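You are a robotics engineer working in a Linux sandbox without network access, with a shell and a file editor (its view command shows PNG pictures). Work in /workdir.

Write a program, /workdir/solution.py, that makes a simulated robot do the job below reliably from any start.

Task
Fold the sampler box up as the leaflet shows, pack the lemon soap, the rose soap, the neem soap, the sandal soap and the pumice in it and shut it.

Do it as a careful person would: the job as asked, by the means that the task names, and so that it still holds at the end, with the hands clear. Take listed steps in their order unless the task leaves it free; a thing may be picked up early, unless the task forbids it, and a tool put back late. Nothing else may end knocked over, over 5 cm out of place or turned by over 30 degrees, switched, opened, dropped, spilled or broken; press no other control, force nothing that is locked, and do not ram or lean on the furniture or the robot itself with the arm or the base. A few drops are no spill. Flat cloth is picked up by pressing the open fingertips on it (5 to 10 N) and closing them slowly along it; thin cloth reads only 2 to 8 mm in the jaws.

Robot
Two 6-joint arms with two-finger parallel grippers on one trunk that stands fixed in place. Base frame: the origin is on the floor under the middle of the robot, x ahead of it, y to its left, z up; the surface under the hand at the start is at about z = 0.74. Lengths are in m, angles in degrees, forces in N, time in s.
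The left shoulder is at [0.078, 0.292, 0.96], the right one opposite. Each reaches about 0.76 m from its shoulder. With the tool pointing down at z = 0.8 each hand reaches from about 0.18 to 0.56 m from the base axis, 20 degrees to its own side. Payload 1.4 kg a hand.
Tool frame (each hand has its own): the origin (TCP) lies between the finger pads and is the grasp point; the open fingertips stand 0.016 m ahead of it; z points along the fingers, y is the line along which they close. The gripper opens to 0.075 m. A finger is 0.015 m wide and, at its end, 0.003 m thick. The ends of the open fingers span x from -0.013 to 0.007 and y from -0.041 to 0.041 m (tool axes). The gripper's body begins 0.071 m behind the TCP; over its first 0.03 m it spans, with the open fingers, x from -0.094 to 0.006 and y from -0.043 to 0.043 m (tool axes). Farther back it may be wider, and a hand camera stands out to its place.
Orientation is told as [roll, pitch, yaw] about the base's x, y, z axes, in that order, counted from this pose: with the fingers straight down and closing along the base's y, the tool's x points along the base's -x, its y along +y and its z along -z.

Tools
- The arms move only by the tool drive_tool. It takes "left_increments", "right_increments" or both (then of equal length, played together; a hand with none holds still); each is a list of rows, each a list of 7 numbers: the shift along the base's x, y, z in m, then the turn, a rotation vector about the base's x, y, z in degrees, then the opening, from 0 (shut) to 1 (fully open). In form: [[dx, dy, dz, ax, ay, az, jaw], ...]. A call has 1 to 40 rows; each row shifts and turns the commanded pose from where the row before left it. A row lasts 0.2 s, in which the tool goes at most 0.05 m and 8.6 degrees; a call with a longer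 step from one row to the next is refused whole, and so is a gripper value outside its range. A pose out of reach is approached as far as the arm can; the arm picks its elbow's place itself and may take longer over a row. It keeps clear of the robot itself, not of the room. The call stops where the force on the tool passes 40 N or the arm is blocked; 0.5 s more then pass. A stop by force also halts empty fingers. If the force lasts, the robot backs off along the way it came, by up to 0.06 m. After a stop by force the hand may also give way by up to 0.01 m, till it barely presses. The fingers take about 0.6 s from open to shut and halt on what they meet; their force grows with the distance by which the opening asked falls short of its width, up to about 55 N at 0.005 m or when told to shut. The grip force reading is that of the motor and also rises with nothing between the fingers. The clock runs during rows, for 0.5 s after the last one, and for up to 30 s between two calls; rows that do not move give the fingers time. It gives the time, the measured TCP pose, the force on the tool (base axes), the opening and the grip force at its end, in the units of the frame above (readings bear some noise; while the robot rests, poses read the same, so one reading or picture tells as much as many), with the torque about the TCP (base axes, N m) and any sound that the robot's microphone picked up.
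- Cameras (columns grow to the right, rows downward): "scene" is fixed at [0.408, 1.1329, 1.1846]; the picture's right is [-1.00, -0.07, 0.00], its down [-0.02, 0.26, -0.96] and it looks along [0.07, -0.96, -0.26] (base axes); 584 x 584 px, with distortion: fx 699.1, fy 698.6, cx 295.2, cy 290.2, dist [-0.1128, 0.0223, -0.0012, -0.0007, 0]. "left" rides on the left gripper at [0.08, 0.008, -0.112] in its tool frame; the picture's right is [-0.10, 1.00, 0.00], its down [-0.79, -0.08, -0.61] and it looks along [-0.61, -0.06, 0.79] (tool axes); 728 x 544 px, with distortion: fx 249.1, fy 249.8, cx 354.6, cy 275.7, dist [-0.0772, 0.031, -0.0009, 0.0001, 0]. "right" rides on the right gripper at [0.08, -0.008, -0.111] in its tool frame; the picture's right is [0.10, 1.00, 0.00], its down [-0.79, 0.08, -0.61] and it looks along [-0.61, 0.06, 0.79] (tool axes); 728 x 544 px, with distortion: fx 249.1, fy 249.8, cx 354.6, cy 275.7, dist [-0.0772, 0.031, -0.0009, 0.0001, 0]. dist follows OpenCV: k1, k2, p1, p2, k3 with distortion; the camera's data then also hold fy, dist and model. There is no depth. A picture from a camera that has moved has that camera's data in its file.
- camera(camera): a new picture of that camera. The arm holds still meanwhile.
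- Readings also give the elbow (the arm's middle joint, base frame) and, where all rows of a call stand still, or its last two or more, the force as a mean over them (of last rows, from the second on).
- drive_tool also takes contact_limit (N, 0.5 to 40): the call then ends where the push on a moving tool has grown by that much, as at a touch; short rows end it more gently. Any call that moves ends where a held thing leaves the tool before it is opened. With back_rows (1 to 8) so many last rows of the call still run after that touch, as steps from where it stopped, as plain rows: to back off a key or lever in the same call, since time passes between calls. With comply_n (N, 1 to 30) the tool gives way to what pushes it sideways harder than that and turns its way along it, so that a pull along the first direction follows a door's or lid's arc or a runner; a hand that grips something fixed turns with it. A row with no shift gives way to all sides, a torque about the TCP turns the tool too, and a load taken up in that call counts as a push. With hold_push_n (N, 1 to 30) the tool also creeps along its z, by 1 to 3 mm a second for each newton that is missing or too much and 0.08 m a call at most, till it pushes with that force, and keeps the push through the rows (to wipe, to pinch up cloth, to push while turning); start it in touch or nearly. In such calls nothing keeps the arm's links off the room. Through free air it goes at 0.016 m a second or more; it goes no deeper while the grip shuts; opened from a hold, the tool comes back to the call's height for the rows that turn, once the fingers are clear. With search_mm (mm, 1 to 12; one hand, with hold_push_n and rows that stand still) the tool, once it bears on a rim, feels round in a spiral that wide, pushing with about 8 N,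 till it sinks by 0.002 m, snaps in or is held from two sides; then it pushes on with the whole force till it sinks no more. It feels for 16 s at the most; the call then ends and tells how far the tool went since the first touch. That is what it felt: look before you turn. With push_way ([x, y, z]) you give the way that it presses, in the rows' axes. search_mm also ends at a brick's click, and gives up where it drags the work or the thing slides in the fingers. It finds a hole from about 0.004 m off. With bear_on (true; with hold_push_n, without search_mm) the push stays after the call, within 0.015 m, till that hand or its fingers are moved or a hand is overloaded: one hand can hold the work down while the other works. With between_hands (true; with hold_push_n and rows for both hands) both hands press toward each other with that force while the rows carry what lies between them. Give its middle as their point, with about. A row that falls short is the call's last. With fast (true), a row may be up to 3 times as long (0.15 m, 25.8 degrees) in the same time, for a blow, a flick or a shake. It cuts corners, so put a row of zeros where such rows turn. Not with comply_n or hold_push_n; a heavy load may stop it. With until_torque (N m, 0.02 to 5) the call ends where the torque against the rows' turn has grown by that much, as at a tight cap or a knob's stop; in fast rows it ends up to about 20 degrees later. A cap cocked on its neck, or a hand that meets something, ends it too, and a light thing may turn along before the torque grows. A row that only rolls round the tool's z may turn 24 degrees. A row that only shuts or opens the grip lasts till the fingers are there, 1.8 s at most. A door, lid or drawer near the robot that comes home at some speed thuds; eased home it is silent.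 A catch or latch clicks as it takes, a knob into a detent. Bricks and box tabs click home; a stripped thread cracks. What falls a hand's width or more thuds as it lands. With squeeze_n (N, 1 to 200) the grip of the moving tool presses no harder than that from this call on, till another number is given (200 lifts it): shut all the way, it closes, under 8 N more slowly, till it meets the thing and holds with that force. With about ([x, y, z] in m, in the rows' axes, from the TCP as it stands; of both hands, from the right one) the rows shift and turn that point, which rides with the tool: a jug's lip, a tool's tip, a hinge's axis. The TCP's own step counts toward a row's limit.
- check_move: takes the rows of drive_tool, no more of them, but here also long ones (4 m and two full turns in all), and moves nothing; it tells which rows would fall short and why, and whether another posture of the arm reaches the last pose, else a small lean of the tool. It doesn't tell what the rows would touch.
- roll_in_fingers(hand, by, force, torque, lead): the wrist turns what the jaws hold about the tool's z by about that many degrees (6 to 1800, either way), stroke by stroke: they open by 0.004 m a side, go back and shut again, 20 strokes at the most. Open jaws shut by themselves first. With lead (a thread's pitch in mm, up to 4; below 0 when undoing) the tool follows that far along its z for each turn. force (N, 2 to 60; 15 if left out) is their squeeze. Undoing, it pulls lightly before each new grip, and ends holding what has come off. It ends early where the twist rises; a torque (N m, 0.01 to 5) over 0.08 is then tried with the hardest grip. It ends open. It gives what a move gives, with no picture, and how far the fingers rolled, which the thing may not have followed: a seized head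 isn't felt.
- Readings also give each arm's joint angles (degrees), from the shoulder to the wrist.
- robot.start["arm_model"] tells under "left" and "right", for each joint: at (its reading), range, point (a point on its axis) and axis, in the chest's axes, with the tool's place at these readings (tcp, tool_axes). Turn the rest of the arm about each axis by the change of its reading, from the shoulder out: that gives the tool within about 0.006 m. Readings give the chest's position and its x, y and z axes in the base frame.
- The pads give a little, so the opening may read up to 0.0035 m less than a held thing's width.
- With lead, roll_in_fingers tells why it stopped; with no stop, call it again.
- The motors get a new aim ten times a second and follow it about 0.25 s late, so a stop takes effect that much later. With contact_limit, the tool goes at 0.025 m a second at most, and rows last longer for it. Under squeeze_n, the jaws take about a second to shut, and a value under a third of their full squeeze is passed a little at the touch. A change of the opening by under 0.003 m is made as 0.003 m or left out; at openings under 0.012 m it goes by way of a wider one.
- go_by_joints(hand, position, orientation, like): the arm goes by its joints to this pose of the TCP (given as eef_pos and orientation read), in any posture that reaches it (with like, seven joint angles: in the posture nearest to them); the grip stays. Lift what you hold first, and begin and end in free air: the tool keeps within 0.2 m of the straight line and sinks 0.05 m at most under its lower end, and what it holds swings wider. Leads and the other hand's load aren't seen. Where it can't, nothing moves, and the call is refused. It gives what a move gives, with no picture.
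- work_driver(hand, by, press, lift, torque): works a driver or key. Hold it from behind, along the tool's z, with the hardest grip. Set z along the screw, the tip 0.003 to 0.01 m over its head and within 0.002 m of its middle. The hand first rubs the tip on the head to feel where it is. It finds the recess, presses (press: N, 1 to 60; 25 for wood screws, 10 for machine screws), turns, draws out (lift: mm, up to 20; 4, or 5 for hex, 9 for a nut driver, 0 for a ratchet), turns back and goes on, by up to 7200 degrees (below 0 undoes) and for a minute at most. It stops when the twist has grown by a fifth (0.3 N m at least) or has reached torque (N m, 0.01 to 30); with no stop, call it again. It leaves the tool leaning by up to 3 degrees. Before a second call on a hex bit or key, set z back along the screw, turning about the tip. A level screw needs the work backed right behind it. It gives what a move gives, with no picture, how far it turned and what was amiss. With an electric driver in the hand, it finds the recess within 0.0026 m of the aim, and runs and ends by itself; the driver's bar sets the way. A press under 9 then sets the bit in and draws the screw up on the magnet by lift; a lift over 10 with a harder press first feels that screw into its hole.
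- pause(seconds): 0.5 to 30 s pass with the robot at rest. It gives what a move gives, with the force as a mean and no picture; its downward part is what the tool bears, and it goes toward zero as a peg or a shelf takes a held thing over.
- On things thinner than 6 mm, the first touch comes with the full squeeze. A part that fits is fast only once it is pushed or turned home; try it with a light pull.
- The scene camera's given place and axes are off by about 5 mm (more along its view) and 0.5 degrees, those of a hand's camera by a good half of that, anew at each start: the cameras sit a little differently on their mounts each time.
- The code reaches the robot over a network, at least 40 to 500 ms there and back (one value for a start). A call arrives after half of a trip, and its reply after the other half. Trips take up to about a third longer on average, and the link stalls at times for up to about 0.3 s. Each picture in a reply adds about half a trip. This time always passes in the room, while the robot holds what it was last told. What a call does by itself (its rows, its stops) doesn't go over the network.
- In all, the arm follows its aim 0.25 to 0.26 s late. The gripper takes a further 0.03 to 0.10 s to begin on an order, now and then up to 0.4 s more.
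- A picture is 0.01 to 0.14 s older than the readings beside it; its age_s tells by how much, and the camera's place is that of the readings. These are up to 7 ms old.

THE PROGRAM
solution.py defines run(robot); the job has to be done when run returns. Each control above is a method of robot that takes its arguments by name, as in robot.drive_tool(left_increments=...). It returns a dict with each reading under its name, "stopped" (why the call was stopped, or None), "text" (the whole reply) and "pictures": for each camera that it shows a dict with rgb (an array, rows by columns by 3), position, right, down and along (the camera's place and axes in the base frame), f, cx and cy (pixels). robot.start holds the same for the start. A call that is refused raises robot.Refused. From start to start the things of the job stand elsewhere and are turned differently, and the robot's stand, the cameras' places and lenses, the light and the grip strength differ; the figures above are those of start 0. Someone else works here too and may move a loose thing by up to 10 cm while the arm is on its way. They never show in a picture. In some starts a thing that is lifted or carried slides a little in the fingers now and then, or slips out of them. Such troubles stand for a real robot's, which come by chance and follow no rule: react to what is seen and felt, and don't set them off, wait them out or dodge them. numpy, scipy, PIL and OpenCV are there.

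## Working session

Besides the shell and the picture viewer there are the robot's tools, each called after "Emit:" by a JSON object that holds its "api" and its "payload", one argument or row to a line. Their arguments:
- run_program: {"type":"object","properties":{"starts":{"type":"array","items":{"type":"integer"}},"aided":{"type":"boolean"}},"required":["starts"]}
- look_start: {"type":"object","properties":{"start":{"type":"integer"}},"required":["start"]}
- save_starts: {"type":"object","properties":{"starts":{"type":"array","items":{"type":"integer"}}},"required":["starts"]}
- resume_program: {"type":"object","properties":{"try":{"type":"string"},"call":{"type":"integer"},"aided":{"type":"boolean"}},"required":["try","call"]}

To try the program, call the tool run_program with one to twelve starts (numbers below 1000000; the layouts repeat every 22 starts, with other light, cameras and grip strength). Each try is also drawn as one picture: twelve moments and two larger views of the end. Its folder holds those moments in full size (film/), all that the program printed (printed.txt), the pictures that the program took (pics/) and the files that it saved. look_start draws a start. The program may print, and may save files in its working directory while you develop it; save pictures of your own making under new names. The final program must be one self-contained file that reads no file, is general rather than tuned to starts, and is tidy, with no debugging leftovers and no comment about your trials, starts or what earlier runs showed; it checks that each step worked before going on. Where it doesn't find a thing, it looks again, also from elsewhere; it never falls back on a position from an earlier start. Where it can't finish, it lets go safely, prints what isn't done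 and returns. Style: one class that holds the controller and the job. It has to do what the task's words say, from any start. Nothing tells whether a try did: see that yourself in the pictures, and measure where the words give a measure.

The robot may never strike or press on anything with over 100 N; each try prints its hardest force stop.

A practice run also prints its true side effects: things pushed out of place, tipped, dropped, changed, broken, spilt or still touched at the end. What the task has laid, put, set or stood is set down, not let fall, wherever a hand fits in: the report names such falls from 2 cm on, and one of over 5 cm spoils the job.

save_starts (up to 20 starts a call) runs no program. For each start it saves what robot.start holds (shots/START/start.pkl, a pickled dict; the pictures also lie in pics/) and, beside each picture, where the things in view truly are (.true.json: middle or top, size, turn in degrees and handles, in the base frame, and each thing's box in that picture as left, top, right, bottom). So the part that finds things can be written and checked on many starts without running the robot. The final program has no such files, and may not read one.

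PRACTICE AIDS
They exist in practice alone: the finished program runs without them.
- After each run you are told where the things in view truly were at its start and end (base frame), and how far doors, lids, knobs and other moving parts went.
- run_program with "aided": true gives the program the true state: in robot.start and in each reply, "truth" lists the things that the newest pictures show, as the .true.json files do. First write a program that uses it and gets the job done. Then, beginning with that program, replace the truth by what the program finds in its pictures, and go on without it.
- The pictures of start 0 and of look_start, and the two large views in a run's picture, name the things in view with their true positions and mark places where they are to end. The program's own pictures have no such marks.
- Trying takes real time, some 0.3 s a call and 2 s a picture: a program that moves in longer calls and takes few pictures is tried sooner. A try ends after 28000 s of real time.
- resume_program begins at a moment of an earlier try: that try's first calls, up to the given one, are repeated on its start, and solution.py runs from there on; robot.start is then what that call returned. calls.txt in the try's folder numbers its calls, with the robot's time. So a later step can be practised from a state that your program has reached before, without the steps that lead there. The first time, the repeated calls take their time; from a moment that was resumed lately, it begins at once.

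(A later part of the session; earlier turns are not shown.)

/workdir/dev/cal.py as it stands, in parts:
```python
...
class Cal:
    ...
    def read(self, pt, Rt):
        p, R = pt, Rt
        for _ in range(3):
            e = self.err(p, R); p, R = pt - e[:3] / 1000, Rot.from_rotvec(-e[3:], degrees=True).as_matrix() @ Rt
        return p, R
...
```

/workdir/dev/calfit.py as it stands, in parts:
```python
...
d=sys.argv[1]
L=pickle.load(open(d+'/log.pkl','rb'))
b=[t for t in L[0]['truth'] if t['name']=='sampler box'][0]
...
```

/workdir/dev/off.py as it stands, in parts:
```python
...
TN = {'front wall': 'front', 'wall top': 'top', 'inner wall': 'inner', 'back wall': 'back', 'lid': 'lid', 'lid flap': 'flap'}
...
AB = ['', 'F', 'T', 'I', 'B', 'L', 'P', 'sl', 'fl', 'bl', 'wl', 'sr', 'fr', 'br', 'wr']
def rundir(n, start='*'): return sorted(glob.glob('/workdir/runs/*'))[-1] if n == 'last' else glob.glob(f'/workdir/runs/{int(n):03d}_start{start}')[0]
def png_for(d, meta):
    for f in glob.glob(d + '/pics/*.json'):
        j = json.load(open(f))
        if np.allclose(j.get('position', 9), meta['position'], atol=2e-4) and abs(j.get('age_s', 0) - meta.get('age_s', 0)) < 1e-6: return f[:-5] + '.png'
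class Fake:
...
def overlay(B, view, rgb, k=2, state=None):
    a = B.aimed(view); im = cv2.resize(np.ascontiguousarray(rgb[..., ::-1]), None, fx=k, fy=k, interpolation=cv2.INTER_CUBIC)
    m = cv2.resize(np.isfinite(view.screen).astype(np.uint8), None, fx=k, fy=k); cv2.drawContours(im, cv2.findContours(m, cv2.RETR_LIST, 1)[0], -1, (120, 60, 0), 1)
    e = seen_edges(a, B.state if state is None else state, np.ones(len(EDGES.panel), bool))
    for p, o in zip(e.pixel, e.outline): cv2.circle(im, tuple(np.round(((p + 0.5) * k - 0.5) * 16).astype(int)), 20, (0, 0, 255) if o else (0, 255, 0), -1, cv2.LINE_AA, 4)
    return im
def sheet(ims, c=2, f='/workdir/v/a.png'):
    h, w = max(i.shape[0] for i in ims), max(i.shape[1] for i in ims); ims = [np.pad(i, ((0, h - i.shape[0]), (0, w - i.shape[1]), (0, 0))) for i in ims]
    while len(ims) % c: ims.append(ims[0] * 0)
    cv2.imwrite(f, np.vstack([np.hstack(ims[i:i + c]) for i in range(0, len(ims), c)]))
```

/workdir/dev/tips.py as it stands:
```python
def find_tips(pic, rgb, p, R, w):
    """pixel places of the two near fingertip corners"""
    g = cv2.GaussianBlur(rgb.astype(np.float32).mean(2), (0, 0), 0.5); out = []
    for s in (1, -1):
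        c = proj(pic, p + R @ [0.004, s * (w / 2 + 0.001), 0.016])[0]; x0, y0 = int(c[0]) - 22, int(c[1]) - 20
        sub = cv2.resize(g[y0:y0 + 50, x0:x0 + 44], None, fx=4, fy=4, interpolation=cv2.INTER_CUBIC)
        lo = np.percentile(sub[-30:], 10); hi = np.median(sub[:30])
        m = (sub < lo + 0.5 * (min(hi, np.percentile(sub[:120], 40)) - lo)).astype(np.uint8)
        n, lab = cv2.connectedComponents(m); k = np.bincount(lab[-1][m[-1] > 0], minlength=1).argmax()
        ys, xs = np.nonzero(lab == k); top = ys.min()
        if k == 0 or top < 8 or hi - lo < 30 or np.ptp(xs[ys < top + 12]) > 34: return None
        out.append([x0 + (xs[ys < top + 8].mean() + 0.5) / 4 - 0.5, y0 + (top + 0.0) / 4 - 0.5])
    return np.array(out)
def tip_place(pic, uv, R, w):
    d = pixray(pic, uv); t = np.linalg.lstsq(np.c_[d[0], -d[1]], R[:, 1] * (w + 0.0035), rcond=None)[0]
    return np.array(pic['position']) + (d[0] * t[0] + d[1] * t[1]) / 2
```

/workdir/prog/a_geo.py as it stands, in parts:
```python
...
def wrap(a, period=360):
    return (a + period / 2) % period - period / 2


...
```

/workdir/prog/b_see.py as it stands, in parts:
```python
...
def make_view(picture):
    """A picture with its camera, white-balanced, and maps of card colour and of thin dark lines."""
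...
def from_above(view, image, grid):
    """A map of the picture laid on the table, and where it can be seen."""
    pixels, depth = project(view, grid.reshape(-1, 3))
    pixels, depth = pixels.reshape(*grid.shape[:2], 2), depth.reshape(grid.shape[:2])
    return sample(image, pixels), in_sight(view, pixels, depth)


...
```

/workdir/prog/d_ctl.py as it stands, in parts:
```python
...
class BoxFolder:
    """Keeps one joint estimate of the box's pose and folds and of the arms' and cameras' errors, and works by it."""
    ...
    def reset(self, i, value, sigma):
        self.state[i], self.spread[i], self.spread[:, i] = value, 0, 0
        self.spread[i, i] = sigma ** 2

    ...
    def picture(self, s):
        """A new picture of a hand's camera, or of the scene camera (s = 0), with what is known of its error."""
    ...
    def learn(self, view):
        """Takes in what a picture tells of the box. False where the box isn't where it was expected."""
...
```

```bash
cd /workdir; for f in base e16 e18 e19 e22 e34 e35; do echo "#### $f"; cat dev/$f.py; done; cat dev/mk.sh
```

```text
#### base
import numpy as np, cv2, time, os, pickle
from scipy.spatial.transform import Rotation as Rot
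np.set_printoptions(precision=4, suppress=True, linewidth=200)
R0 = np.diag([-1.0, 1.0, -1.0])
def rpy2R(o): return Rot.from_euler('xyz', o, degrees=True).as_matrix() @ R0
def R2rpy(R): return Rot.from_matrix(R @ R0).as_euler('xyz', degrees=True)
def rot(axis, deg):
    a = np.array(axis, float); return Rot.from_rotvec(a / np.linalg.norm(a) * np.radians(deg)).as_matrix()
def pixray(pic, uv):
    K = np.array([[pic['f'], 0, pic['cx']], [0, pic['fy'], pic['cy']], [0, 0, 1]])
    n = cv2.undistortPointsIter(np.array(uv, float).reshape(-1, 1, 2), K, np.array(pic['dist'], float), None, None, (3, 40, 1e-9)).reshape(-1, 2)
    return n[:, :1] * np.array(pic['right']) + n[:, 1:] * np.array(pic['down']) + np.array(pic['along'])
def onplane(pic, uv, z=0.74):
    d = pixray(pic, uv); p = np.array(pic['position'])
    return p + d * ((z - p[2]) / d[:, 2:])
def proj(pic, P):
    q = np.atleast_2d(P) - np.array(pic['position'])
    z = q @ np.array(pic['along']); x = q @ np.array(pic['right']) / z; y = q @ np.array(pic['down']) / z
    k1, k2, p1, p2, k3 = pic['dist']; r2 = x * x + y * y; f = 1 + k1 * r2 + k2 * r2 * r2
    return np.stack([pic['f'] * (x * f + 2 * p1 * x * y + p2 * (r2 + 2 * x * x)) + pic['cx'], pic['fy'] * (y * f + p1 * (r2 + 2 * y * y) + 2 * p2 * x * y) + pic['cy']], 1)

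HANDS = ('left', 'right')
class Dev:
    def __init__(self, robot):
        self.robot = robot; self.r = robot.start; self.log = []; self.n = 0
        self.cmd = {h: [np.array(self.r[h + '_eef_pos']), rpy2R(self.r[h + '_orientation'])] for h in HANDS}
        self.jaw = {h: min(1, self.r[h + '_gripper_width'] / 0.075) for h in HANDS}
        self.truth = {}
        self.note(self.r)
    def note(self, r):
        for t in r.get('truth') or []: self.truth[t['name'].replace('sampler box ', '')] = t
        self.seen = [t['name'].replace('sampler box ', '') for t in r.get('truth') or []]
    def pose(self, h): return np.array(self.r[h + '_eef_pos']), rpy2R(self.r[h + '_orientation'])
    def angles(self):
        ab = lambda n: ''.join(w[0] for w in n.split()).upper()
        b = self.truth.get('sampler box', {})
        return f"B{[round(c * 1000) for c in b.get('centre', [])]} {b.get('yaw'):.0f} t{b.get('tilt')} " + ' '.join(f"{ab(n)}={self.truth[n]['now']:.0f}" for n in sorted(self.seen) if abs(self.truth[n].get('now', 0)) > 0.5 and not (getattr(self, 'terse', 0) and 'lid' not in n and n != 'back wall'))
    def drive(self, paths, step=0.03, turn=7, quiet=False, **k):
        """paths: hand -> list of (p, R, jaw)"""
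        rows = {h: [] for h in paths}; cur = {h: self.cmd[h] + [self.jaw[h]] for h in paths}
        for i in range(max(len(v) for v in paths.values())):
            tg = {h: v[min(i, len(v) - 1)] for h, v in paths.items()}
            d = {h: (np.array(tg[h][0]) - cur[h][0], Rot.from_matrix(tg[h][1] @ cur[h][1].T).as_rotvec(degrees=True)) for h in paths}
            n = int(max(max(1, np.ceil(np.linalg.norm(a) / step - 1e-6), np.ceil(np.linalg.norm(w) / turn - 1e-6)) for a, w in d.values()))
            for h in paths:
                j = cur[h][2] if tg[h][2] is None else tg[h][2]
                rows[h] += [[*map(float, d[h][0] / n), *map(float, d[h][1] / n), float(cur[h][2] + (j - cur[h][2]) * (m + 1) / n)] for m in range(n)]
                cur[h] = [np.array(tg[h][0], float), tg[h][1], j]
        N = len(next(iter(rows.values())))
        for a in range(0, N, 40):
            self.r = r = self.robot.drive_tool(**{h + '_increments': rows[h][a:a + 40] for h in paths}, **k); self.n += 1
            if r['stopped']: break
        self.note(r)
        extra = [l for l in r['text'].split('\n') if not l.startswith(('left_', 'right_', 'chest', 'clock', 'left joints', 'right joints', 'truth'))]
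        for h in paths:
            self.cmd[h] = cur[h][:2]; self.jaw[h] = cur[h][2]
            p, R = self.pose(h)
            if not quiet: print(f"#{self.n} {h[0]} {p} err {np.round((p - cur[h][0]) * 1000, 1)} rot {np.round(Rot.from_matrix(R @ cur[h][1].T).as_rotvec(degrees=True), 1)} F {r[h + '_wrist_force']} w {r[h + '_gripper_width']}", r['stopped'] or '', ' | '.join(extra)[:300])
            if (r['stopped'] and (f'({h} hand)' in r['text'] or 'hand)' not in r['text'])) or 'out of reach' in r['text']: self.cmd[h] = [p, R]
        return r
    def go(self, h, p, R=None, jaw=None, **k):
        return self.drive({h: [(p, self.cmd[h][1] if R is None else R, jaw)]}, **k)
    def cam(self, c, tag=None):
        r = self.robot.camera(camera=c); self.n += 1; self.note(r)
        pic = r['pictures'][c]
        self.log.append(dict(n=self.n, cam=c, tag=tag, pic={k: v for k, v in pic.items() if k != 'rgb'}, read={k: v for k, v in self.r.items() if k not in ('pictures', 'text', 'truth')}, truth=r.get('truth')))
        pickle.dump(self.log, open('log.pkl', 'wb')); cv2.imwrite(f'c{self.n:03d}_{c}.jpg', pic['rgb'][..., ::-1], [cv2.IMWRITE_JPEG_QUALITY, 97])
        return pic
#### e16
def run(robot):
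    D = Ops(robot); D.park(-1); D.hold(1, 0, 25); D.wall(-1); D.unhold(1); D.park(1); D.park(-1); D.hold(-1, 0, -25); D.wall(1); D.unhold(-1); D.park(1)
    D.hold(-1, 0, -45); D.ear(1, -1); D.ear(1, 1); D.park(1); D.unhold(-1); D.park(-1); D.hold(1, 0, 45); D.ear(-1, -1); D.ear(-1, 1); D.park(-1); D.unhold(1); D.cam('scene')
    D.pinch(1, u=-10, pitch=10); G = D.G
    D.mv({'left': [G(d=(50, 0, 1))]}, step=0.01)
    D.mv({'left': [G(-a, -64.5, (0, 0, -6), d=(50, 0, 0)) for a in range(5, 61, 5)]}, step=0.008)
    D.pause(5)
    D.mv({'left': [G(-a, -64.5, (0, 0, -3), d=(50, 0, 0)) for a in range(55, -1, -5)] + [G(f=(0, 0, -15), d=(50, 0, 0))]}, step=0.008)
    D.front(-1, D.ang('front wall'))
#### e18
def run(robot):
    D = Ops(robot, (30, 46)); off = np.array([0.004, 0, 0.016]); D.H = lambda: ([0, -45, 2], side_ori(-1), 0, off, None)
    D.ear(1, 1); D.park(1); D.unhold(-1); D.park(-1); D.hold(1, 0, 45); D.ear(-1, -1); D.ear(-1, 1); D.park(-1); D.unhold(1); D.cam('scene')
    D.pinch(1, u=5, pitch=5, a=90); G = D.G
    D.mv({'left': [G(d=(55, 0, 1))]}, step=0.01)
    D.mv({'left': [G(-a, -64.5, (0, 0, -6), d=(55 + a * 0.6, 0, 0)) for a in range(5, 56, 5)]}, step=0.008)
    D.pause(5)
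    D.mv({'left': [G(-a, -64.5, (0, 0, -3), d=(55 + a * 0.6, 0, 0)) for a in range(50, -1, -5)] + [G(f=(0, 0, -15), d=(55, 0, 0))]}, step=0.008)
    if D.truth['sampler box']['tilt'] < 5: D.front(-1, D.ang('front wall'))
#### e19
def run(robot):
    D = Ops(robot, (31, 97)); h = 'right'; s = -1; v = 42; off = np.array([0.003, 0, 0.016]); R = side_ori(s, 23)
    def say(): print('    w', D.r[h + '_gripper_width'], 'grip', D.r[h + '_grip_force'], [l for l in D.r['text'].split('\n') if 'sound' in l or 'click' in l or 'hear' in l])
    D.mv({h: [([-54, s * v, 20], R, 0.42, off), ([-54, s * v, 11], R, 0.42, off)]}, step=0.004); say()
    for f in (15, 30, 200):
        D.mv({h: [([-58, s * v, 11], R, 0, off)]}, squeeze_n=f); say()
    D.pause(1); say()
    D.mv({h: [([-61.2, s * v, 11], R, 0.4, off), ([-61.2, s * v, 90], R, 0.4, off)]}); say(); D.cam(h)
#### e22
def run(robot):
    D = Ops(robot, (32, 101)); h = 'right'; s = -1; v = 42; off = np.array([0.003, 0, 0.016]); R = side_ori(s, 23)
    def say(): print('    w', D.r[h + '_gripper_width'], 'grip', D.r[h + '_grip_force'], D.sounds(), [D.truth[k]['now'] for k in ('front wall', 'wall top', 'inner wall')])
    W = lambda z, f=0, j=0: ([-60, s * v, z], R, j, off, [0, 0, -f])
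    D.mv({h: [W(10, 15)]}, step=0.002); say()
    D.mv({h: [W(10, 15)]}, squeeze_n=20); say()
    D.mv({h: [W(9, 15)]}, squeeze_n=12); say()
    D.mv({h: [W(8, 12)]}, squeeze_n=8); say()
    D.mv({h: [W(7, 8)]}, squeeze_n=5); say()
    D.mv({h: [W(7, 0, 0.4), W(90, 0, 0.4)]}); say()
    D.letgo(1); D.park(1)
    D.home(h, [-20, -40, 45], ori(0, 0, 0) @ Rz(0), 1) if 0 else None
    D.home('right', [-30, -30, 75], side_ori(s, 10, 15), 1); D.cam(h)
#### e34
def run(robot):
    D = Lid(robot, (35, 107)); D.terse = 1; D.lax = 1; D.letgo(1); D.park(1); D.up(1)
    F = lidT(62, 28); D.wings(-1, F); D.wingoff(-1, F); D.press(-1, F); D.unfork(-1, F); D.flapgrip(-1, F)
    D.towing(1, F); D.wings(1, F); D.wingoff(1, F); D.press(1, F); D.unfork(1, F); D.flapturn(-1); D.seenlid()
    if min(D.truth.get(n + ' lid wing', {'now': 90})['now'] for n in HANDS) < 84 and D.r['clock'] > 300: return
    D.home('right', [-40, -230, 150], R0, 0.7); D.home('left', [-40, 230, 150], R0, 0.7)
    D.pack('lemon soap', 'left', 0, 18, (25, 0)); D.pack('pumice', 'left', 0, 25, (25, 42)); D.home('left', [-40, 230, 150], R0, 0.7)
    D.pack('sandal soap', 'right', 0, 25, (25, -42)); D.pack('rose soap', 'right', 1, 10, (-27, -31)); D.home('right', [-40, -230, 150], R0, 0.7)
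    D.wgo('left', np.array([0.52, 0.22, 0.88]), Ry(-20) @ R0, 70, True)
    D.pack('neem soap', 'left', 1, 24, (-27, 31)); D.cam('left'); D.home('left', [-40, 230, 150], R0, 0.7); D.seenlid()
    D.close(1)
#### e35
def run(robot):
    D = Lid(robot, (63, 223)); D.terse = 1; D.lax = 1; D.close(1)
cd /workdir; cat dev/base.py dev/kin.py dev/flat.py dev/tips.py dev/cal.py dev/geo.py dev/box.py dev/ops.py dev/lid.py dev/$1.py > solution.py
```

```bash
cd /workdir; cat dev/cal.py; cat dev/kin.py | tail -20; cat dev/plan.py; cat dev/env.py; ls runs | tr '\n' ' '; ls runs/070_start20 runs/070_start20/film; python3 -c "
import pickle
L=pickle.load(open('dev/layouts.pkl','rb'))
print(type(L), len(L)); k=list(L)[0] if isinstance(L,dict) else 0; print(L[k])" | cut -c1-2500
```

```text
def cal_basis(h, q):
    p, R, (sh, el, wr, w5), (R1, R2, R3, R4, R5) = fk(h, q, True); b = np.array([0.06, 0.3 * SG[h], 0.92]); I = np.eye(3)
    tw = lambda a, o: np.r_[np.cross(a, p - o) * 17.453, a]; lin = lambda a: np.r_[a, 0, 0, 0]
    J = [tw(a, o) for a, o in zip([I[2], R1[:, 1], R1[:, 1], R1[:, 1], R4[:, 0], R[:, 2]], [b, sh, el, wr, w5, w5])]
    return np.array([j * s for j, s in zip(J, [1.5, 1.5, 1.5, 4, 4, 4])] + [lin(a) * 8 for a in I] + [lin(a) * 1 for a in R.T] + [tw(a, p) * 0.4 for a in R.T] + [tw(a, b) * 0.7 for a in I[:2]]).T
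class Cal:
    S = np.diag([2, 2, 1.5, 0.25, 0.25, 0.25]) ** 2
    def __init__(self, h): self.h = h; self.Q = []; self.Y = []; self.mount = np.zeros(3)
    def add(self, read, pic, x):
        h = self.h; p, R = np.array(read[h + '_eef_pos']), rpy2R(read[h + '_orientation'])
        dR = Rot.from_rotvec(x[3:]).as_matrix(); pt = pic['position'] + x[:3] + dR @ (p + R @ self.mount - pic['position'])
        self.Q.append(ik(h, p, R)[0]); self.Y.append(np.r_[(pt - p) * 1000, np.degrees(x[3:])])
    def solve(self):
        Q = np.array(self.Q); self.A = np.vstack([cal_basis(self.h, q) for q in Q])
        K = self.A @ self.A.T + np.kron(np.exp(-0.5 * ((Q[:, None] - Q[None]) ** 2).sum(2) / 25 ** 2), self.S) + np.diag(np.tile([0.8, 0.8, 0.6, 0.2, 0.2, 0.15], len(Q)) ** 2)
        self.al = np.linalg.solve(K, np.ravel(self.Y)); self.th = self.A.T @ self.al
    def err(self, p, R):
        q = ik(self.h, p, R)[0]
        return cal_basis(self.h, q) @ self.th + self.S @ (np.exp(-0.5 * ((np.array(self.Q) - q) ** 2).sum(1) / 25 ** 2) @ self.al.reshape(-1, 6))
    def true(self, p, R):
        e = self.err(p, R); return p + e[:3] / 1000, Rot.from_rotvec(e[3:], degrees=True).as_matrix() @ R
    def read(self, pt, Rt):
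        p, R = pt, Rt
        for _ in range(3):
            e = self.err(p, R); p, R = pt - e[:3] / 1000, Rot.from_rotvec(-e[3:], degrees=True).as_matrix() @ Rt
        return p, R
def load_cal(d):
    C = {h: Cal(h) for h in HANDS}; M = pickle.load(open(d + '/M.pkl', 'rb'))
    for h in HANDS:
        T = []
        for l, x, *_ in M:
            if l['cam'] != h: continue
            im = cv2.imread(f"{d}/c{l['n']:03d}_{h}.jpg"); p, R = np.array(l['read'][h + '_eef_pos']), rpy2R(l['read'][h + '_orientation']); w = l['read'][h + '_gripper_width']
            uv = find_tips(l['pic'], im, p, R, w)
            if uv is not None: T.append(R.T @ (tip_place(l['pic'], uv, R, w) - p))
        C[h].mount = np.median(T, 0) - [0.0056, 0, 0.0155]
        for l, x, *_ in M:
            if l['cam'] == h: C[h].add(l['read'], l['pic'], x)
        C[h].solve()
    return C
TIPC = np.array([-0.002, 0, 0.016])
def ori(yaw=0, tilt=0, toward=0):
    """fingers down, turned by yaw; then the body leans by tilt toward the heading 'toward'"""
    return Rz(toward) @ Ry(tilt) @ Rz(-toward) @ Rz(yaw) @ R0
class Exp(Dev):
    def __init__(self, robot, resume=None, cal='/workdir/runs/008_start20'):
        super().__init__(robot); import sys; sys.stdout = open('log.txt', 'w', buffering=1)
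        f = cal + '/cal.pkl'
        if not os.path.exists(f): pickle.dump({h: c.__dict__ for h, c in load_cal(cal).items()}, open(f, 'wb'))
        self.C = {h: Cal(h) for h in HANDS}
        for h, d in pickle.load(open(f, 'rb')).items(): self.C[h].__dict__ = d
        self.states = {}
        if resume:
            import glob
            st = pickle.load(open(glob.glob(f'/workdir/runs/{resume[0]:03d}_*')[0] + '/states.pkl', 'rb')); self.n = resume[1]
            self.states = {k: v for k, v in st.items() if k <= self.n}
            self.cmd, self.jaw, self.truth, self.r = pickle.loads(st[self.n])
        self.frame()
    def save(self):
        self.states[self.n] = pickle.dumps((self.cmd, self.jaw, self.truth, {k: v for k, v in self.r.items() if k != 'pictures'})); pickle.dump(self.states, open('states.pkl', 'wb'))
    def drive(self, *a, **k):
        r = super().drive(*a, **k); self.save(); return r
    def cam(self, *a, **k):
        r = super().cam(*a, **k); self.save(); return r
    def pause(self, t):
        self.r = self.robot.pause(seconds=t); self.n += 1; self.note(self.r); self.save(); print(f'#{self.n} pause {t}', self.angles())
    def frame(self):
        b = self.truth['sampler box']; self.pb = np.array(b['centre'][:2] + [0.74]); self.Rb = Rz(b['yaw'] + 90)
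    def wp(self, h, tip, R, jaw=None, off=TIPC, f=None):
        """tip (mm, box frame, z from the table)"""
        Rw = self.Rb @ R; p, Rr = self.C[h].read(self.pb + self.Rb @ np.array(tip) / 1000 - Rw @ off, Rw)
        q, m = ik(h, p, Rr)
        if f is not None and m > -10:
            p, Rr = fk(h, q + np.degrees(jac(h, q, off)[:3].T @ (self.Rb @ np.array(f, float)) / KQ)); m = ik(h, p, Rr)[1]
        if m < 2: print('   REACH', h, tip, np.round(ik(h, p, Rr)[0]))
        return p, Rr, jaw
    def tip(self, h, off=TIPC):
        p, R = self.C[h].true(*self.pose(h)); return np.round(self.Rb.T @ (p + R @ off - self.pb) * 1000, 1)
    def mv(self, paths, say=True, **k):
        r = self.drive({h: [self.wp(h, *w) for w in ws] for h, ws in paths.items()}, quiet=True, **k)
        if "out of reach" in r["text"] and not getattr(self, "lax", 0): print(self.n, r["text"][r["text"].index("out of reach") - 12:][:200], self.angles()); raise StopIteration
        extra = [l for l in r['text'].split('\n') if not l.startswith(('left_', 'right_', 'chest', 'clock', 'left joints', 'right joints', 'truth', 'stop'))]
        if say or r['stopped']: print(f'#{self.n}', *[f"{h[0]} {','.join('%.0f' % a for a in ws[-1][0])} at {','.join('%.1f' % a for a in self.tip(h, *ws[-1][3:4]))} F{','.join('%.0f' % a for a in self.Rb.T @ r[h + '_wrist_force'])}" for h, ws in paths.items()], (r['stopped'] or '')[:70], ' | '.join(extra)[:200], self.angles())
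        return r
    def home(self, h, tip, R, jaw=None):
        b = self.wp(h, tip, R); qa, qb = ik(h, *self.cmd[h])[0], ik(h, *b[:2])[0]; n = int(max(1, np.abs(qb - qa).max() / 7))
        self.drive({h: [(*fk(h, qa + (qb - qa) * (i + 1) / n), jaw) for i in range(n)]}, quiet=True, step=0.045, turn=8.4)
    """joint angles and margin (degrees to the nearest limit; negative when out of reach)"""
    sg = SG[h]; w = np.asarray(p) - R @ TIP - [0.06, 0.3 * sg, 0.96]
    psi = math.degrees(math.atan2(w[1], w[0])); M = Rz(-psi) @ R
    b = -math.degrees(math.asin(max(-1, min(1, M[1, 2])))); phi = math.degrees(math.atan2(M[0, 2], M[2, 2])) % 360
    N = (Ry(phi) @ Rx(b)).T @ M; c = math.degrees(math.atan2(N[1, 0], N[0, 0]))
    r = math.hypot(w[0], w[1]) - 0.02 - 0.074 * math.sin(math.radians(phi)); z = w[2] - 0.074 * math.cos(math.radians(phi))
    L1, L2, off = 0.264, math.hypot(0.06, 0.245), math.degrees(math.atan2(0.06, 0.245))
    k = (r * r + z * z - L1 * L1 - L2 * L2) / (2 * L1 * L2)
    e = math.acos(max(-1, min(1, k)))
    q2 = math.degrees(math.atan2(r, z) - math.atan2(L2 * math.sin(e), L1 + L2 * math.cos(e))); q3 = math.degrees(e) + off
    q = np.array([-sg * psi, q2, q3, phi - q2 - q3, 90 - sg * b, -sg * c])
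    m = min((q - LO).min(), (HI - q).min(), math.degrees(e) - 15 if k < 1 else -15 - 300 * (k - 1))
    return q, m
def q6(r, h): return np.delete(np.array(r[h + '_joint angles']), 2)
KQ = np.array([320, 380, 300, 20, 15, 10.])
def jac(h, q, pt=None):
    p, R, (sh, el, wr, w5), (R1, R2, R3, R4, R5) = fk(h, q, True); sg = SG[h]; b = np.array([0.06, 0.3 * sg, 0.92])
    if pt is not None: p = p + R @ pt
    ax = [-sg * np.eye(3)[2], R1[:, 1], R1[:, 1], R1[:, 1], -sg * R4[:, 0], -sg * R[:, 2]]
    return np.array([np.r_[np.cross(a, p - o), a] for a, o in zip(ax, [b, sh, el, wr, w5, w5])]).T
exec(open('/workdir/dev/env.py').read()); exec(open('/workdir/dev/ops.py').read())
BEAM = {'beam': cuboid((-0.2, 0.155), (-0.5, 0.5), (0.772, 0.853))}
def world(box, tip, R, off=TIPC):
    Rb = Rz(box[2]); Rw = Rb @ R; return np.array([box[0], box[1], 0.74]) + Rb @ np.array(tip) / 1000 - Rw @ off, Rw
def check(box, L=None, Rr=None):
    out = []; P = {}
    for h, w in (('left', L), ('right', Rr)):
        if w is None: continue
        p, R = world(box, w[0], w[1], *w[3:4]); q, m = ik(h, p, R); P[h] = arm_parts(h, p, R, (w[2] or 0) * 75); g = gaps(P[h], BEAM, 0.06)
        out.append(f"{h[0]} m{m:.0f} beam{g[0][0] if g else 60:.0f} low{min(v[:, 2].min() for k, v in P[h].items() if 'finger' not in k) * 1000 - 740:.0f}")
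    if len(P) == 2: g = gaps(P['left'], P['right'], 0.08); out.append(f'gap {g[0][0]:.0f} {g[0][1]}/{g[0][2]}' if g else 'gap 80')
    return ' '.join(out)
exec(open('/workdir/dev/box.py').read())
def touch(box, h, w, ang, lim=12, skip=()):
    p, R = world(box, w[0], w[1], *w[3:4]); P = arm_parts(h, p, R, (w[2] or 0) * 75)
    B = {k: np.array([box[0], box[1], 0.74]) + v @ Rz(box[2]).T / 1000 for k, v in box_parts(ang).items()}
    return [(float(g), a, b) for g, a, b in gaps(P, B, lim / 1000) if not a.endswith(tuple(skip) or ('#',))]
import sys, glob
for f in ('base','kin','flat','tips','cal','geo'): exec(open(f'/workdir/dev/{f}.py').read())
def rundir(n): return sorted(glob.glob('/workdir/runs/*'))[-1] if n == 'last' else glob.glob(f'/workdir/runs/{int(n):03d}_*')[0]
def cal20():
    C = {h: Cal(h) for h in HANDS}
    for h, d in pickle.load(open('/workdir/runs/008_start20/cal.pkl', 'rb')).items(): C[h].__dict__ = d
    return C
002_start2 004_start5 005_start22 006_start22 007_start7 008_start20 009_start20 010_start20 011_start20 012_start20 013_start20 014_start20 015_start20 016_start20 017_start20 018_start20 019_start20 020_start20 021_start20 022_start20 023_start20 024_start20 025_start20 026_start20 027_start20 028_start20 029_start20 030_start20 031_start20 032_start20 033_start20 034_start20 035_start20 036_start20 037_start20 038_start20 039_start20 040_start20 041_start20 042_start20 043_start20 044_start20 045_start20 046_start20 047_start20 048_start20 049_start20 050_start20 051_start20 052_start20 053_start20 054_start20 055_start20 056_start20 057_start20 058_start20 059_start1 059_start2 059_start3 059_start4 059_start5 059_start6 059_start7 059_start8 060_start20 061_start20 062_start20 063_start20 064_start20 065_start20 066_start20 067_start20 068_start20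 069_start20 070_start20 runs/070_start20:
c235_left.jpg
c238_left.jpg
c240_left.jpg
c244_left.jpg
c249_scene.jpg
calls.txt
film
film.png
log.pkl
log.txt
pics
printed.txt
solution.py
states.pkl

runs/070_start20/film:
00_484s.png
01_484s.png
02_484s.png
03_484s.png
04_510s.png
05_510s.png
06_542s.png
07_542s.png
08_542s.png
09_542s.png
10_542s.png
11_542s.png
<class 'dict'> 22
{'sampler box': {'name': 'sampler box', 'centre': [0.43, -0.001, 0.741], 'size': [0.163, 0.129, 0.003], 'yaw': -89.0, 'tilt': 0, 'foot_top_z': [0.74, 0.743], 'box': [209, 210, 318, 278]}, 'lemon soap': {'name': 'lemon soap', 'centre': [0.334, 0.197, 0.749], 'size': [0.052, 0.034, 0.018], 'yaw': 147.0, 'tilt': 0, 'foot_top_z': [0.74, 0.758], 'box': [354, 164, 390, 207]}, 'sampler box inside': {'name': 'sampler box inside', 'top': [0.432, -0.001, 0.743], 'size': [0.136, 0.092], 'yaw': -89.0}, 'rose soap': {'name': 'rose soap', 'centre': [0.461, -0.211, 0.749], 'size': [0.052, 0.034, 0.018], 'yaw': -100.0, 'tilt': 0, 'foot_top_z': [0.74, 0.758], 'box': [153, 262, 188, 282]}, 'neem soap': {'name': 'neem soap', 'centre': [0.627, 0.235, 0.749], 'size': [0.052, 0.034, 0.018], 'yaw': 140.0, 'tilt': 0, 'foot_top_z': [0.74, 0.758], 'box': [382, 302, 409, 324]}, 'sandal soap': {'name': 'sandal soap', 'centre': [0.368, -0.192, 0.749], 'size': [0.052, 0.034, 0.018], 'yaw': -151.0, 'tilt': 0, 'foot_top_z': [0.74, 0.758], 'box': [130, 213, 171, 247]}, 'pumice': {'name': 'pumice', 'centre': [0.493, 0.192, 0.749], 'size': [0.052, 0.034, 0.018], 'yaw': -55.0, 'tilt': 0, 'foot_top_z': [0.74, 0.758], 'box': [358, 254, 390, 282]}, 'sampler box right front ear': {'name': 'sampler box right front ear', 'centre': [0.341, -0.108, 0.741], 'handles': [[0.318, -0.104, 0.741]], 'moves': 'turns', 'axis': [-0.01, 1.0, 0.0], 'pivot':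 [0.37, -0.108, 0.741], 'now': -0.0, 'shut_open': [90.0, 0.0], 'box': [172, 188, 209, 226]}, 'sampler box wall top': {'name': 'sampler box wall top', 'centre': [0.313, -0.002, 0.741], 'moves': 'turns', 'axis': [-0.01, 1.0, 0.0], 'pivot': [0.316, -0.002, 0.741], 'now': -0.0, 'shut_open': [90.0, 0.0], 'box': [195, 175, 291, 193]}, 'sampler box front wall': {'name': 'sampler box front wall', 'centre': [0.341, -0.002, 0.741], 'moves': 'turns', 'axis': [-0.01, 1.0, 0.0], 'pivot': [0.365, -0.002, 0.741], 'now': -0.0, 'shut_open': [90.0, 0.0], 'box': [194, 179, 301, 221]}, 'sampler box inner wall': {'name': 'sampler box inner wall', 'centre': [0.285, -0.002, 0.741], 'handles': [[0.269, -0.002, 0.741]], 'moves': 'turns', 'axis': [-0.01, 1.0, 0.0], 'pivot': [0.31, -0.002, 0.741], 'now': -0.0, 'shut_open': [90.0, 0.0], 'box': [181, 142, 291, 190]}, 'sampler box right side': {'name': 'sampler box right side', 'centre': [0.431, -0.107, 0.741], 'moves': 'turns', 'axis': [-1.0, -0.01, 0.0], 'pivot': [0.431, -0.082, 0.741], 'now': -0.0, 'shut_open': [90.0, 0.0], 'box': [184
```

View /workdir/start0/pics/000_scene.png

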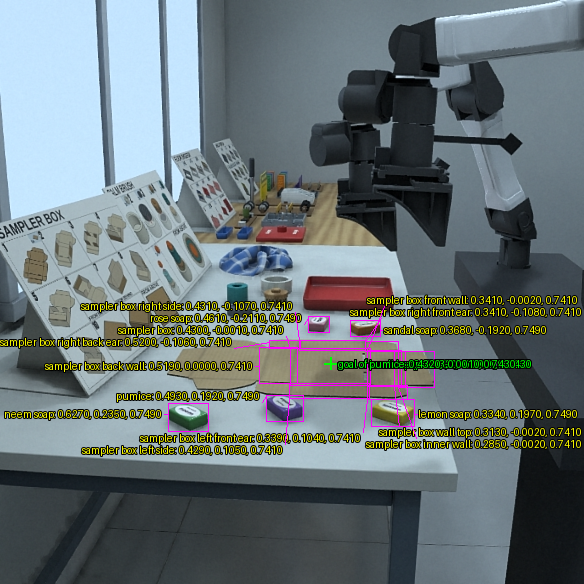

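```bash
cd /workdir; ls -la v; cat > /tmp/lay.py <<'E'
exec(open('/workdir/dev/off.py').read())
L=pickle.load(open('/workdir/dev/layouts.pkl','rb'))
for k in range(22):
    t=L[k]; b=t['sampler box']; o=np.array(b['centre'][:2])*1000; h=wrap(b['yaw']+90)
    s=f"{k:2d} box {o[0]:.0f},{o[1]:.0f},{h:.0f} |"
    for n in SOAPS:
        if n in t:
            c=np.array(t[n]['centre'][:2])*1000; s+=f" {n[:3]} {c[0]:.0f},{c[1]:.0f},{wrap(t[n]['yaw'],180):.0f}"
    print(s)
E
python3 /tmp/lay.py
```

```text
total 10996
drwxr-xr-x 2 agent agent    4096 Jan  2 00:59 .
drwxr-xr-x 9 agent agent    4096 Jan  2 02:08 ..
-rw-r--r-- 1 agent agent  893701 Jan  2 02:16 a.png
-rw-r--r-- 1 agent agent 2367018 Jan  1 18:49 b.png
-rw-r--r-- 1 agent agent 1226386 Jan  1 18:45 leaf.png
-rw-r--r-- 1 agent agent 4068540 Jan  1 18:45 sc1.png
-rw-r--r-- 1 agent agent 2686724 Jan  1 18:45 sc2.png
 0 box 430,-1,1 | lem 334,197,-33 ros 461,-211,80 nee 627,235,-40 san 368,-192,29 pum 493,192,-55
 1 box 415,-55,12 | lem 317,212,87 ros 315,-247,68 nee 500,223,-72 san 311,-318,17 pum 428,207,-22
 2 box 464,-68,174 | lem 292,175,-82 ros 388,-307,58 nee 218,152,-48 san 287,-242,72 pum 385,175,57
 3 box 401,-44,0 | lem 463,152,-16 ros 420,-282,-24 nee 366,163,86 san 687,-238,-54 pum 628,173,82
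 4 box 455,81,-8 | lem 325,270,-35 ros 357,-201,89 nee 517,283,54 san 569,-116,49 pum 610,264,-76
 5 box 314,-45,5 | lem 500,256,-23 ros 330,-234,-56 nee 275,206,-58 san 568,-260,-25 pum 380,165,-73
 6 box 381,-91,-15 | lem 229,129,70 ros 247,-261,-13 nee 298,153,-61 san 389,-365,-83 pum 493,126,-88
 7 box 395,-22,-13 | lem 366,201,80 ros 594,-285,-19 nee 275,199,-76 san 308,-264,64 pum 590,183,79
 8 box 450,46,25 | lem 341,297,88 ros 458,-200,-68 nee 516,280,-5 san 363,-239,-76 pum 412,248,-24
 9 box 461,59,-5 | lem 531,232,36 ros 309,-189,-83 nee 312,237,-50 san 453,-141,-3 pum 403,251,19
10 box 379,16,-13 | lem 287,250,61 ros 273,-173,22 nee 361,209,-17 san 453,-177,-15 pum 465,211,48
11 box 367,-115,-175 | lem 282,71,-44 ros 293,-310,9 nee 266,172,-41 san 220,-306,-10 pum 379,141,29
12 box 403,-18,-12 | lem 341,193,-80 ros 663,-262,-9 nee 545,215,34 san 393,-246,-83 pum 464,200,-48
13 box 439,144,5 | lem 320,323,29 ros 293,-192,52 nee 453,348,55 san 485,-145,-81 pum 592,326,-49
14 box 453,-155,-10 | lem 709,11,-33 ros 427,-352,37 nee 569,17,-59 san 524,-386,-33 pum 384,109,50
15 box 322,-90,8 | lem 262,107,-75 ros 557,-259,24 nee 210,196,-2 san 425,-266,31 pum 537,97,-12
16 box 447,-135,13 | lem 535,78,6 ros 383,-357,-8 nee 418,91,-72 san 592,-308,39 pum 297,46,86
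17 box 432,33,-17 | lem 433,296,15 ros 403,-143,-82 nee 347,272,-60 san 543,-215,-87 pum 630,264,-3
18 box 294,-65,-16 | lem 540,86,-39 ros 567,-248,-70 nee 333,188,-40 san 249,-272,41 pum 524,184,78
19 box 396,35,-14 | lem 503,334,13 ros 383,-178,-13 nee 607,293,36 san 485,-220,-87 pum 376,251,-40
20 box 349,-86,-1 | lem 315,197,10 ros 394,-285,-3 nee 589,128,51 san 283,-295,-59 pum 360,101,13
21 box 466,-124,-31 | lem 419,82,40 ros 522,-410,44 nee 542,71,70 san 424,-340,-32 pum 620,54,37
```

```bash
cd /workdir; cat > /tmp/top.py <<'E'
exec(open('/workdir/dev/off.py').read())
L=pickle.load(open('/workdir/dev/layouts.pkl','rb'))
ims=[]
for k in range(22):
    st=pickle.load(open(f'/workdir/shots/{k}/start.pkl','rb')); pic=st['pictures']['scene']; v=make_view(pic)
    xs,ys=np.arange(820,100,-2.6),np.arange(430,-560,-2.6); g=np.stack(np.broadcast_arrays(xs[:,None],ys,0),2)
    im=np.dstack([from_above(v,pic['rgb'][...,c].astype(np.float32),g)[0] for c in (2,1,0)]).astype(np.uint8).copy()
    P=lambda x,y:(int((430-y)/2.6),int((820-x)/2.6))
    for x in range(200,801,100): cv2.line(im,P(x,430),P(x,410),(0,0,255),1)
    for y in range(-500,401,100): cv2.line(im,P(120,y),P(140,y),(0,0,255),2 if y==0 else 1)
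    cv2.putText(im,str(k),(5,20),0,0.7,(0,255,255),2); ims.append(im)
sheet(ims,5)
E
python3 /tmp/top.py
```

```text
(no output)
```

View /workdir/v/a.png

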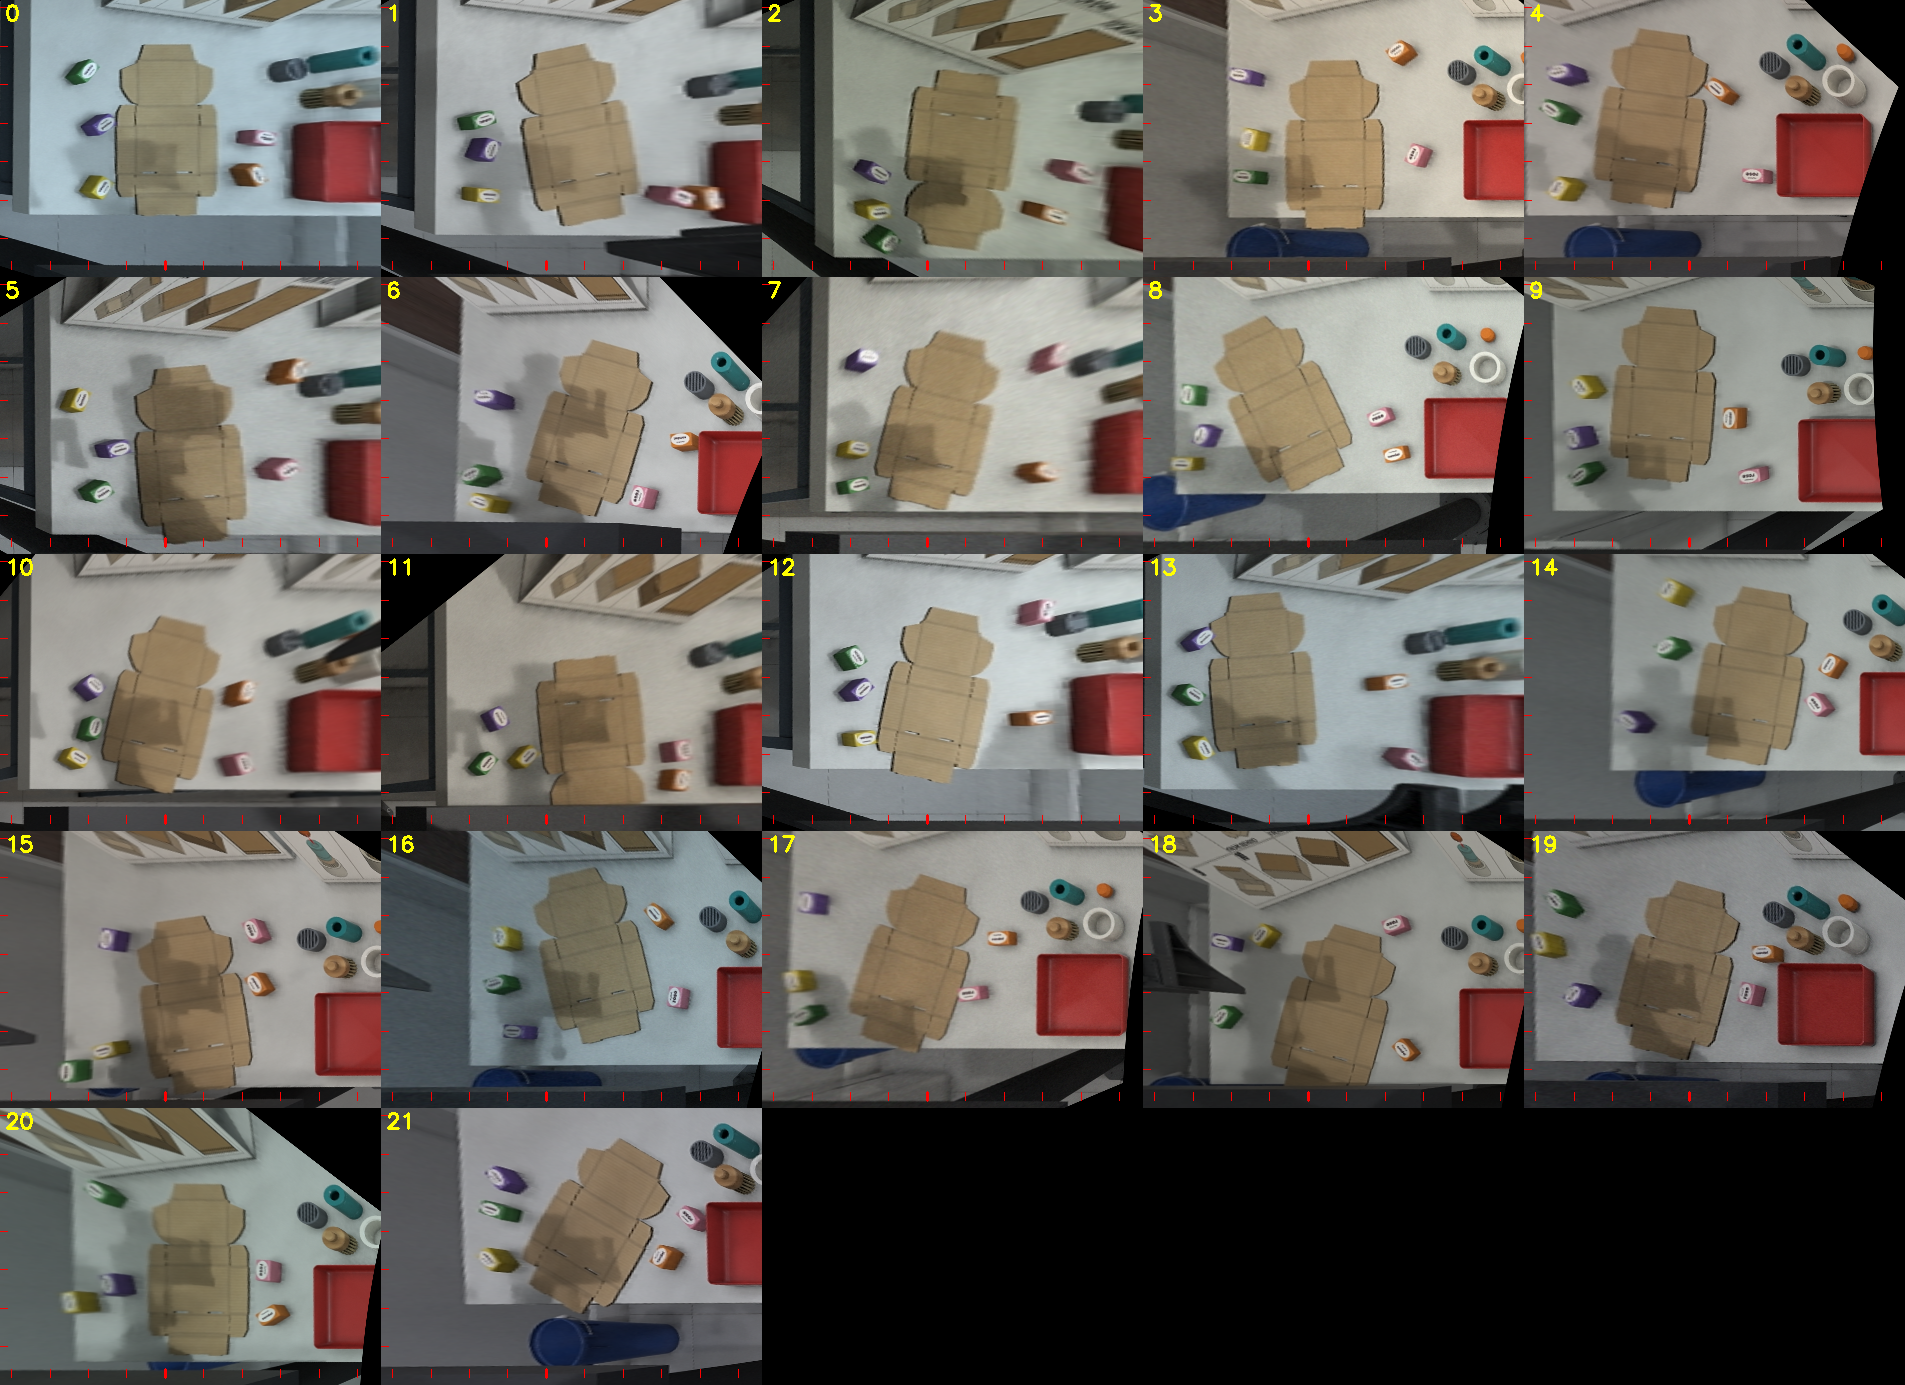

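```bash
cd /workdir; ls /tmp/B20.pkl; cat > /tmp/art.py <<'E'
exec(open('/workdir/dev/off.py').read())
from PIL import Image
rng=np.random.default_rng(0)
def cases(runs):
    for n in runs:
        d=rundir(n)
        if not os.path.exists(d+'/log.pkl'): continue
        S=pickle.load(open(d+'/states.pkl','rb'))
        for l in pickle.load(open(d+'/log.pkl','rb')):
            if l['n'] not in S: continue
            T=pickle.loads(S[l['n']])[2]; f=png_for(d,l['pic'])
            if f is None: continue
            yield n,l,T,f
def tstate(T):
    b=T['sampler box']; s=np.zeros(20); s[:2]=np.array(b['centre'][:2])*1000; s[5]=wrap(b['yaw']+90)
    for k,v in TN.items():
        if k in T: s[5+FOLDS.index(v)]=T[k]['now']
    return s,b['tilt']
if __name__=='__main__':
    ims=[]
    for n,l,T,f in cases(map(int,sys.argv[2:])):
        if (l['cam']=='scene')!=(sys.argv[1]=='s'): continue
        ts,tilt=tstate(T)
        if tilt>3: continue
        B=BoxFolder.__new__(BoxFolder); B.__dict__=pickle.load(open('/tmp/B20.pkl','rb')); B.reading=l['read']; B.robot=Fake(l['read'])
        rgb=np.array(Image.open(f).convert('RGB')); B.robot.pic={**l['pic'],'rgb':rgb}
        for i,sg in ((0,4),(1,4),(5,2),(2,.4),(3,.4),(4,.4)): B.reset(i,ts[i]+rng.normal()*sg*0.7,sg)
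        for i in range(6,20): B.reset(i,ts[i]+(rng.normal()*7 if abs(ts[i])>2 else 0),10 if abs(ts[i])>2 else 1)
        t0=time.time(); v=B.picture({'left':1,'right':-1,'scene':0}[l['cam']]); ok=B.learn(v); sg=np.sqrt(np.diag(B.spread))
        seen=[TN.get(t['name'].replace('sampler box ','')) for t in l['truth']]
        print(n,l['n'],l['cam'][0],ok,'%.0f/%.0f s%.0f'%(v.hits.sum(),v.shown.sum(),v.surprise),(B.state-ts)[[0,1,5]],' '.join(f"{AB[k]}{'' if FOLDS[k] in seen else '?'}={ts[5+k]:.0f}:"+(f"{B.state[5+k]-ts[5+k]:+.0f}({sg[5+k]:.0f})" if sg[5+k]<4.5 else '-') for k in range(1,15) if abs(ts[5+k])>2),'%.2fs'%(time.time()-t0))
        im=overlay(B,v,rgb,1 if l['cam']!='scene' else 2); cv2.putText(im,f"{n}/{l['n']}",(5,25),0,.8,(0,255,255),2); ims.append(im if l['cam']!='scene' else im[200:750,200:1100])
    sheet(ims[:6],2)
E
python3 /tmp/art.py h 20 21 25 27 29 30 31 32 33 34 35 37 38 39 40 43 44 45 46 47 48 49 50 51 60 61 63 64 65 70
```

```text
/tmp/B20.pklTraceback (most recent call last):
  File "/tmp/art.py", line 31, in <module>
    print(n,l['n'],l['cam'][0],ok,'%.0f/%.0f s%.0f'%(v.hits.sum(),v.shown.sum(),v.surprise),(B.state-ts)[[0,1,5]],' '.join(f"{AB[k]}{'' if FOLDS[k] in seen else '?'}={ts[5+k]:.0f}:"+(f"{B.state[5+k]-ts[5+k]:+.0f}({sg[5+k]:.0f})" if sg[5+k]<4.5 else '-') for k in range(1,15) if abs(ts[5+k])>2),'%.2fs'%(time.time()-t0))
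                                                                                             ~~~~~~~^~~
ValueError: operands could not be broadcast together with shapes (522,) (20,) 
```

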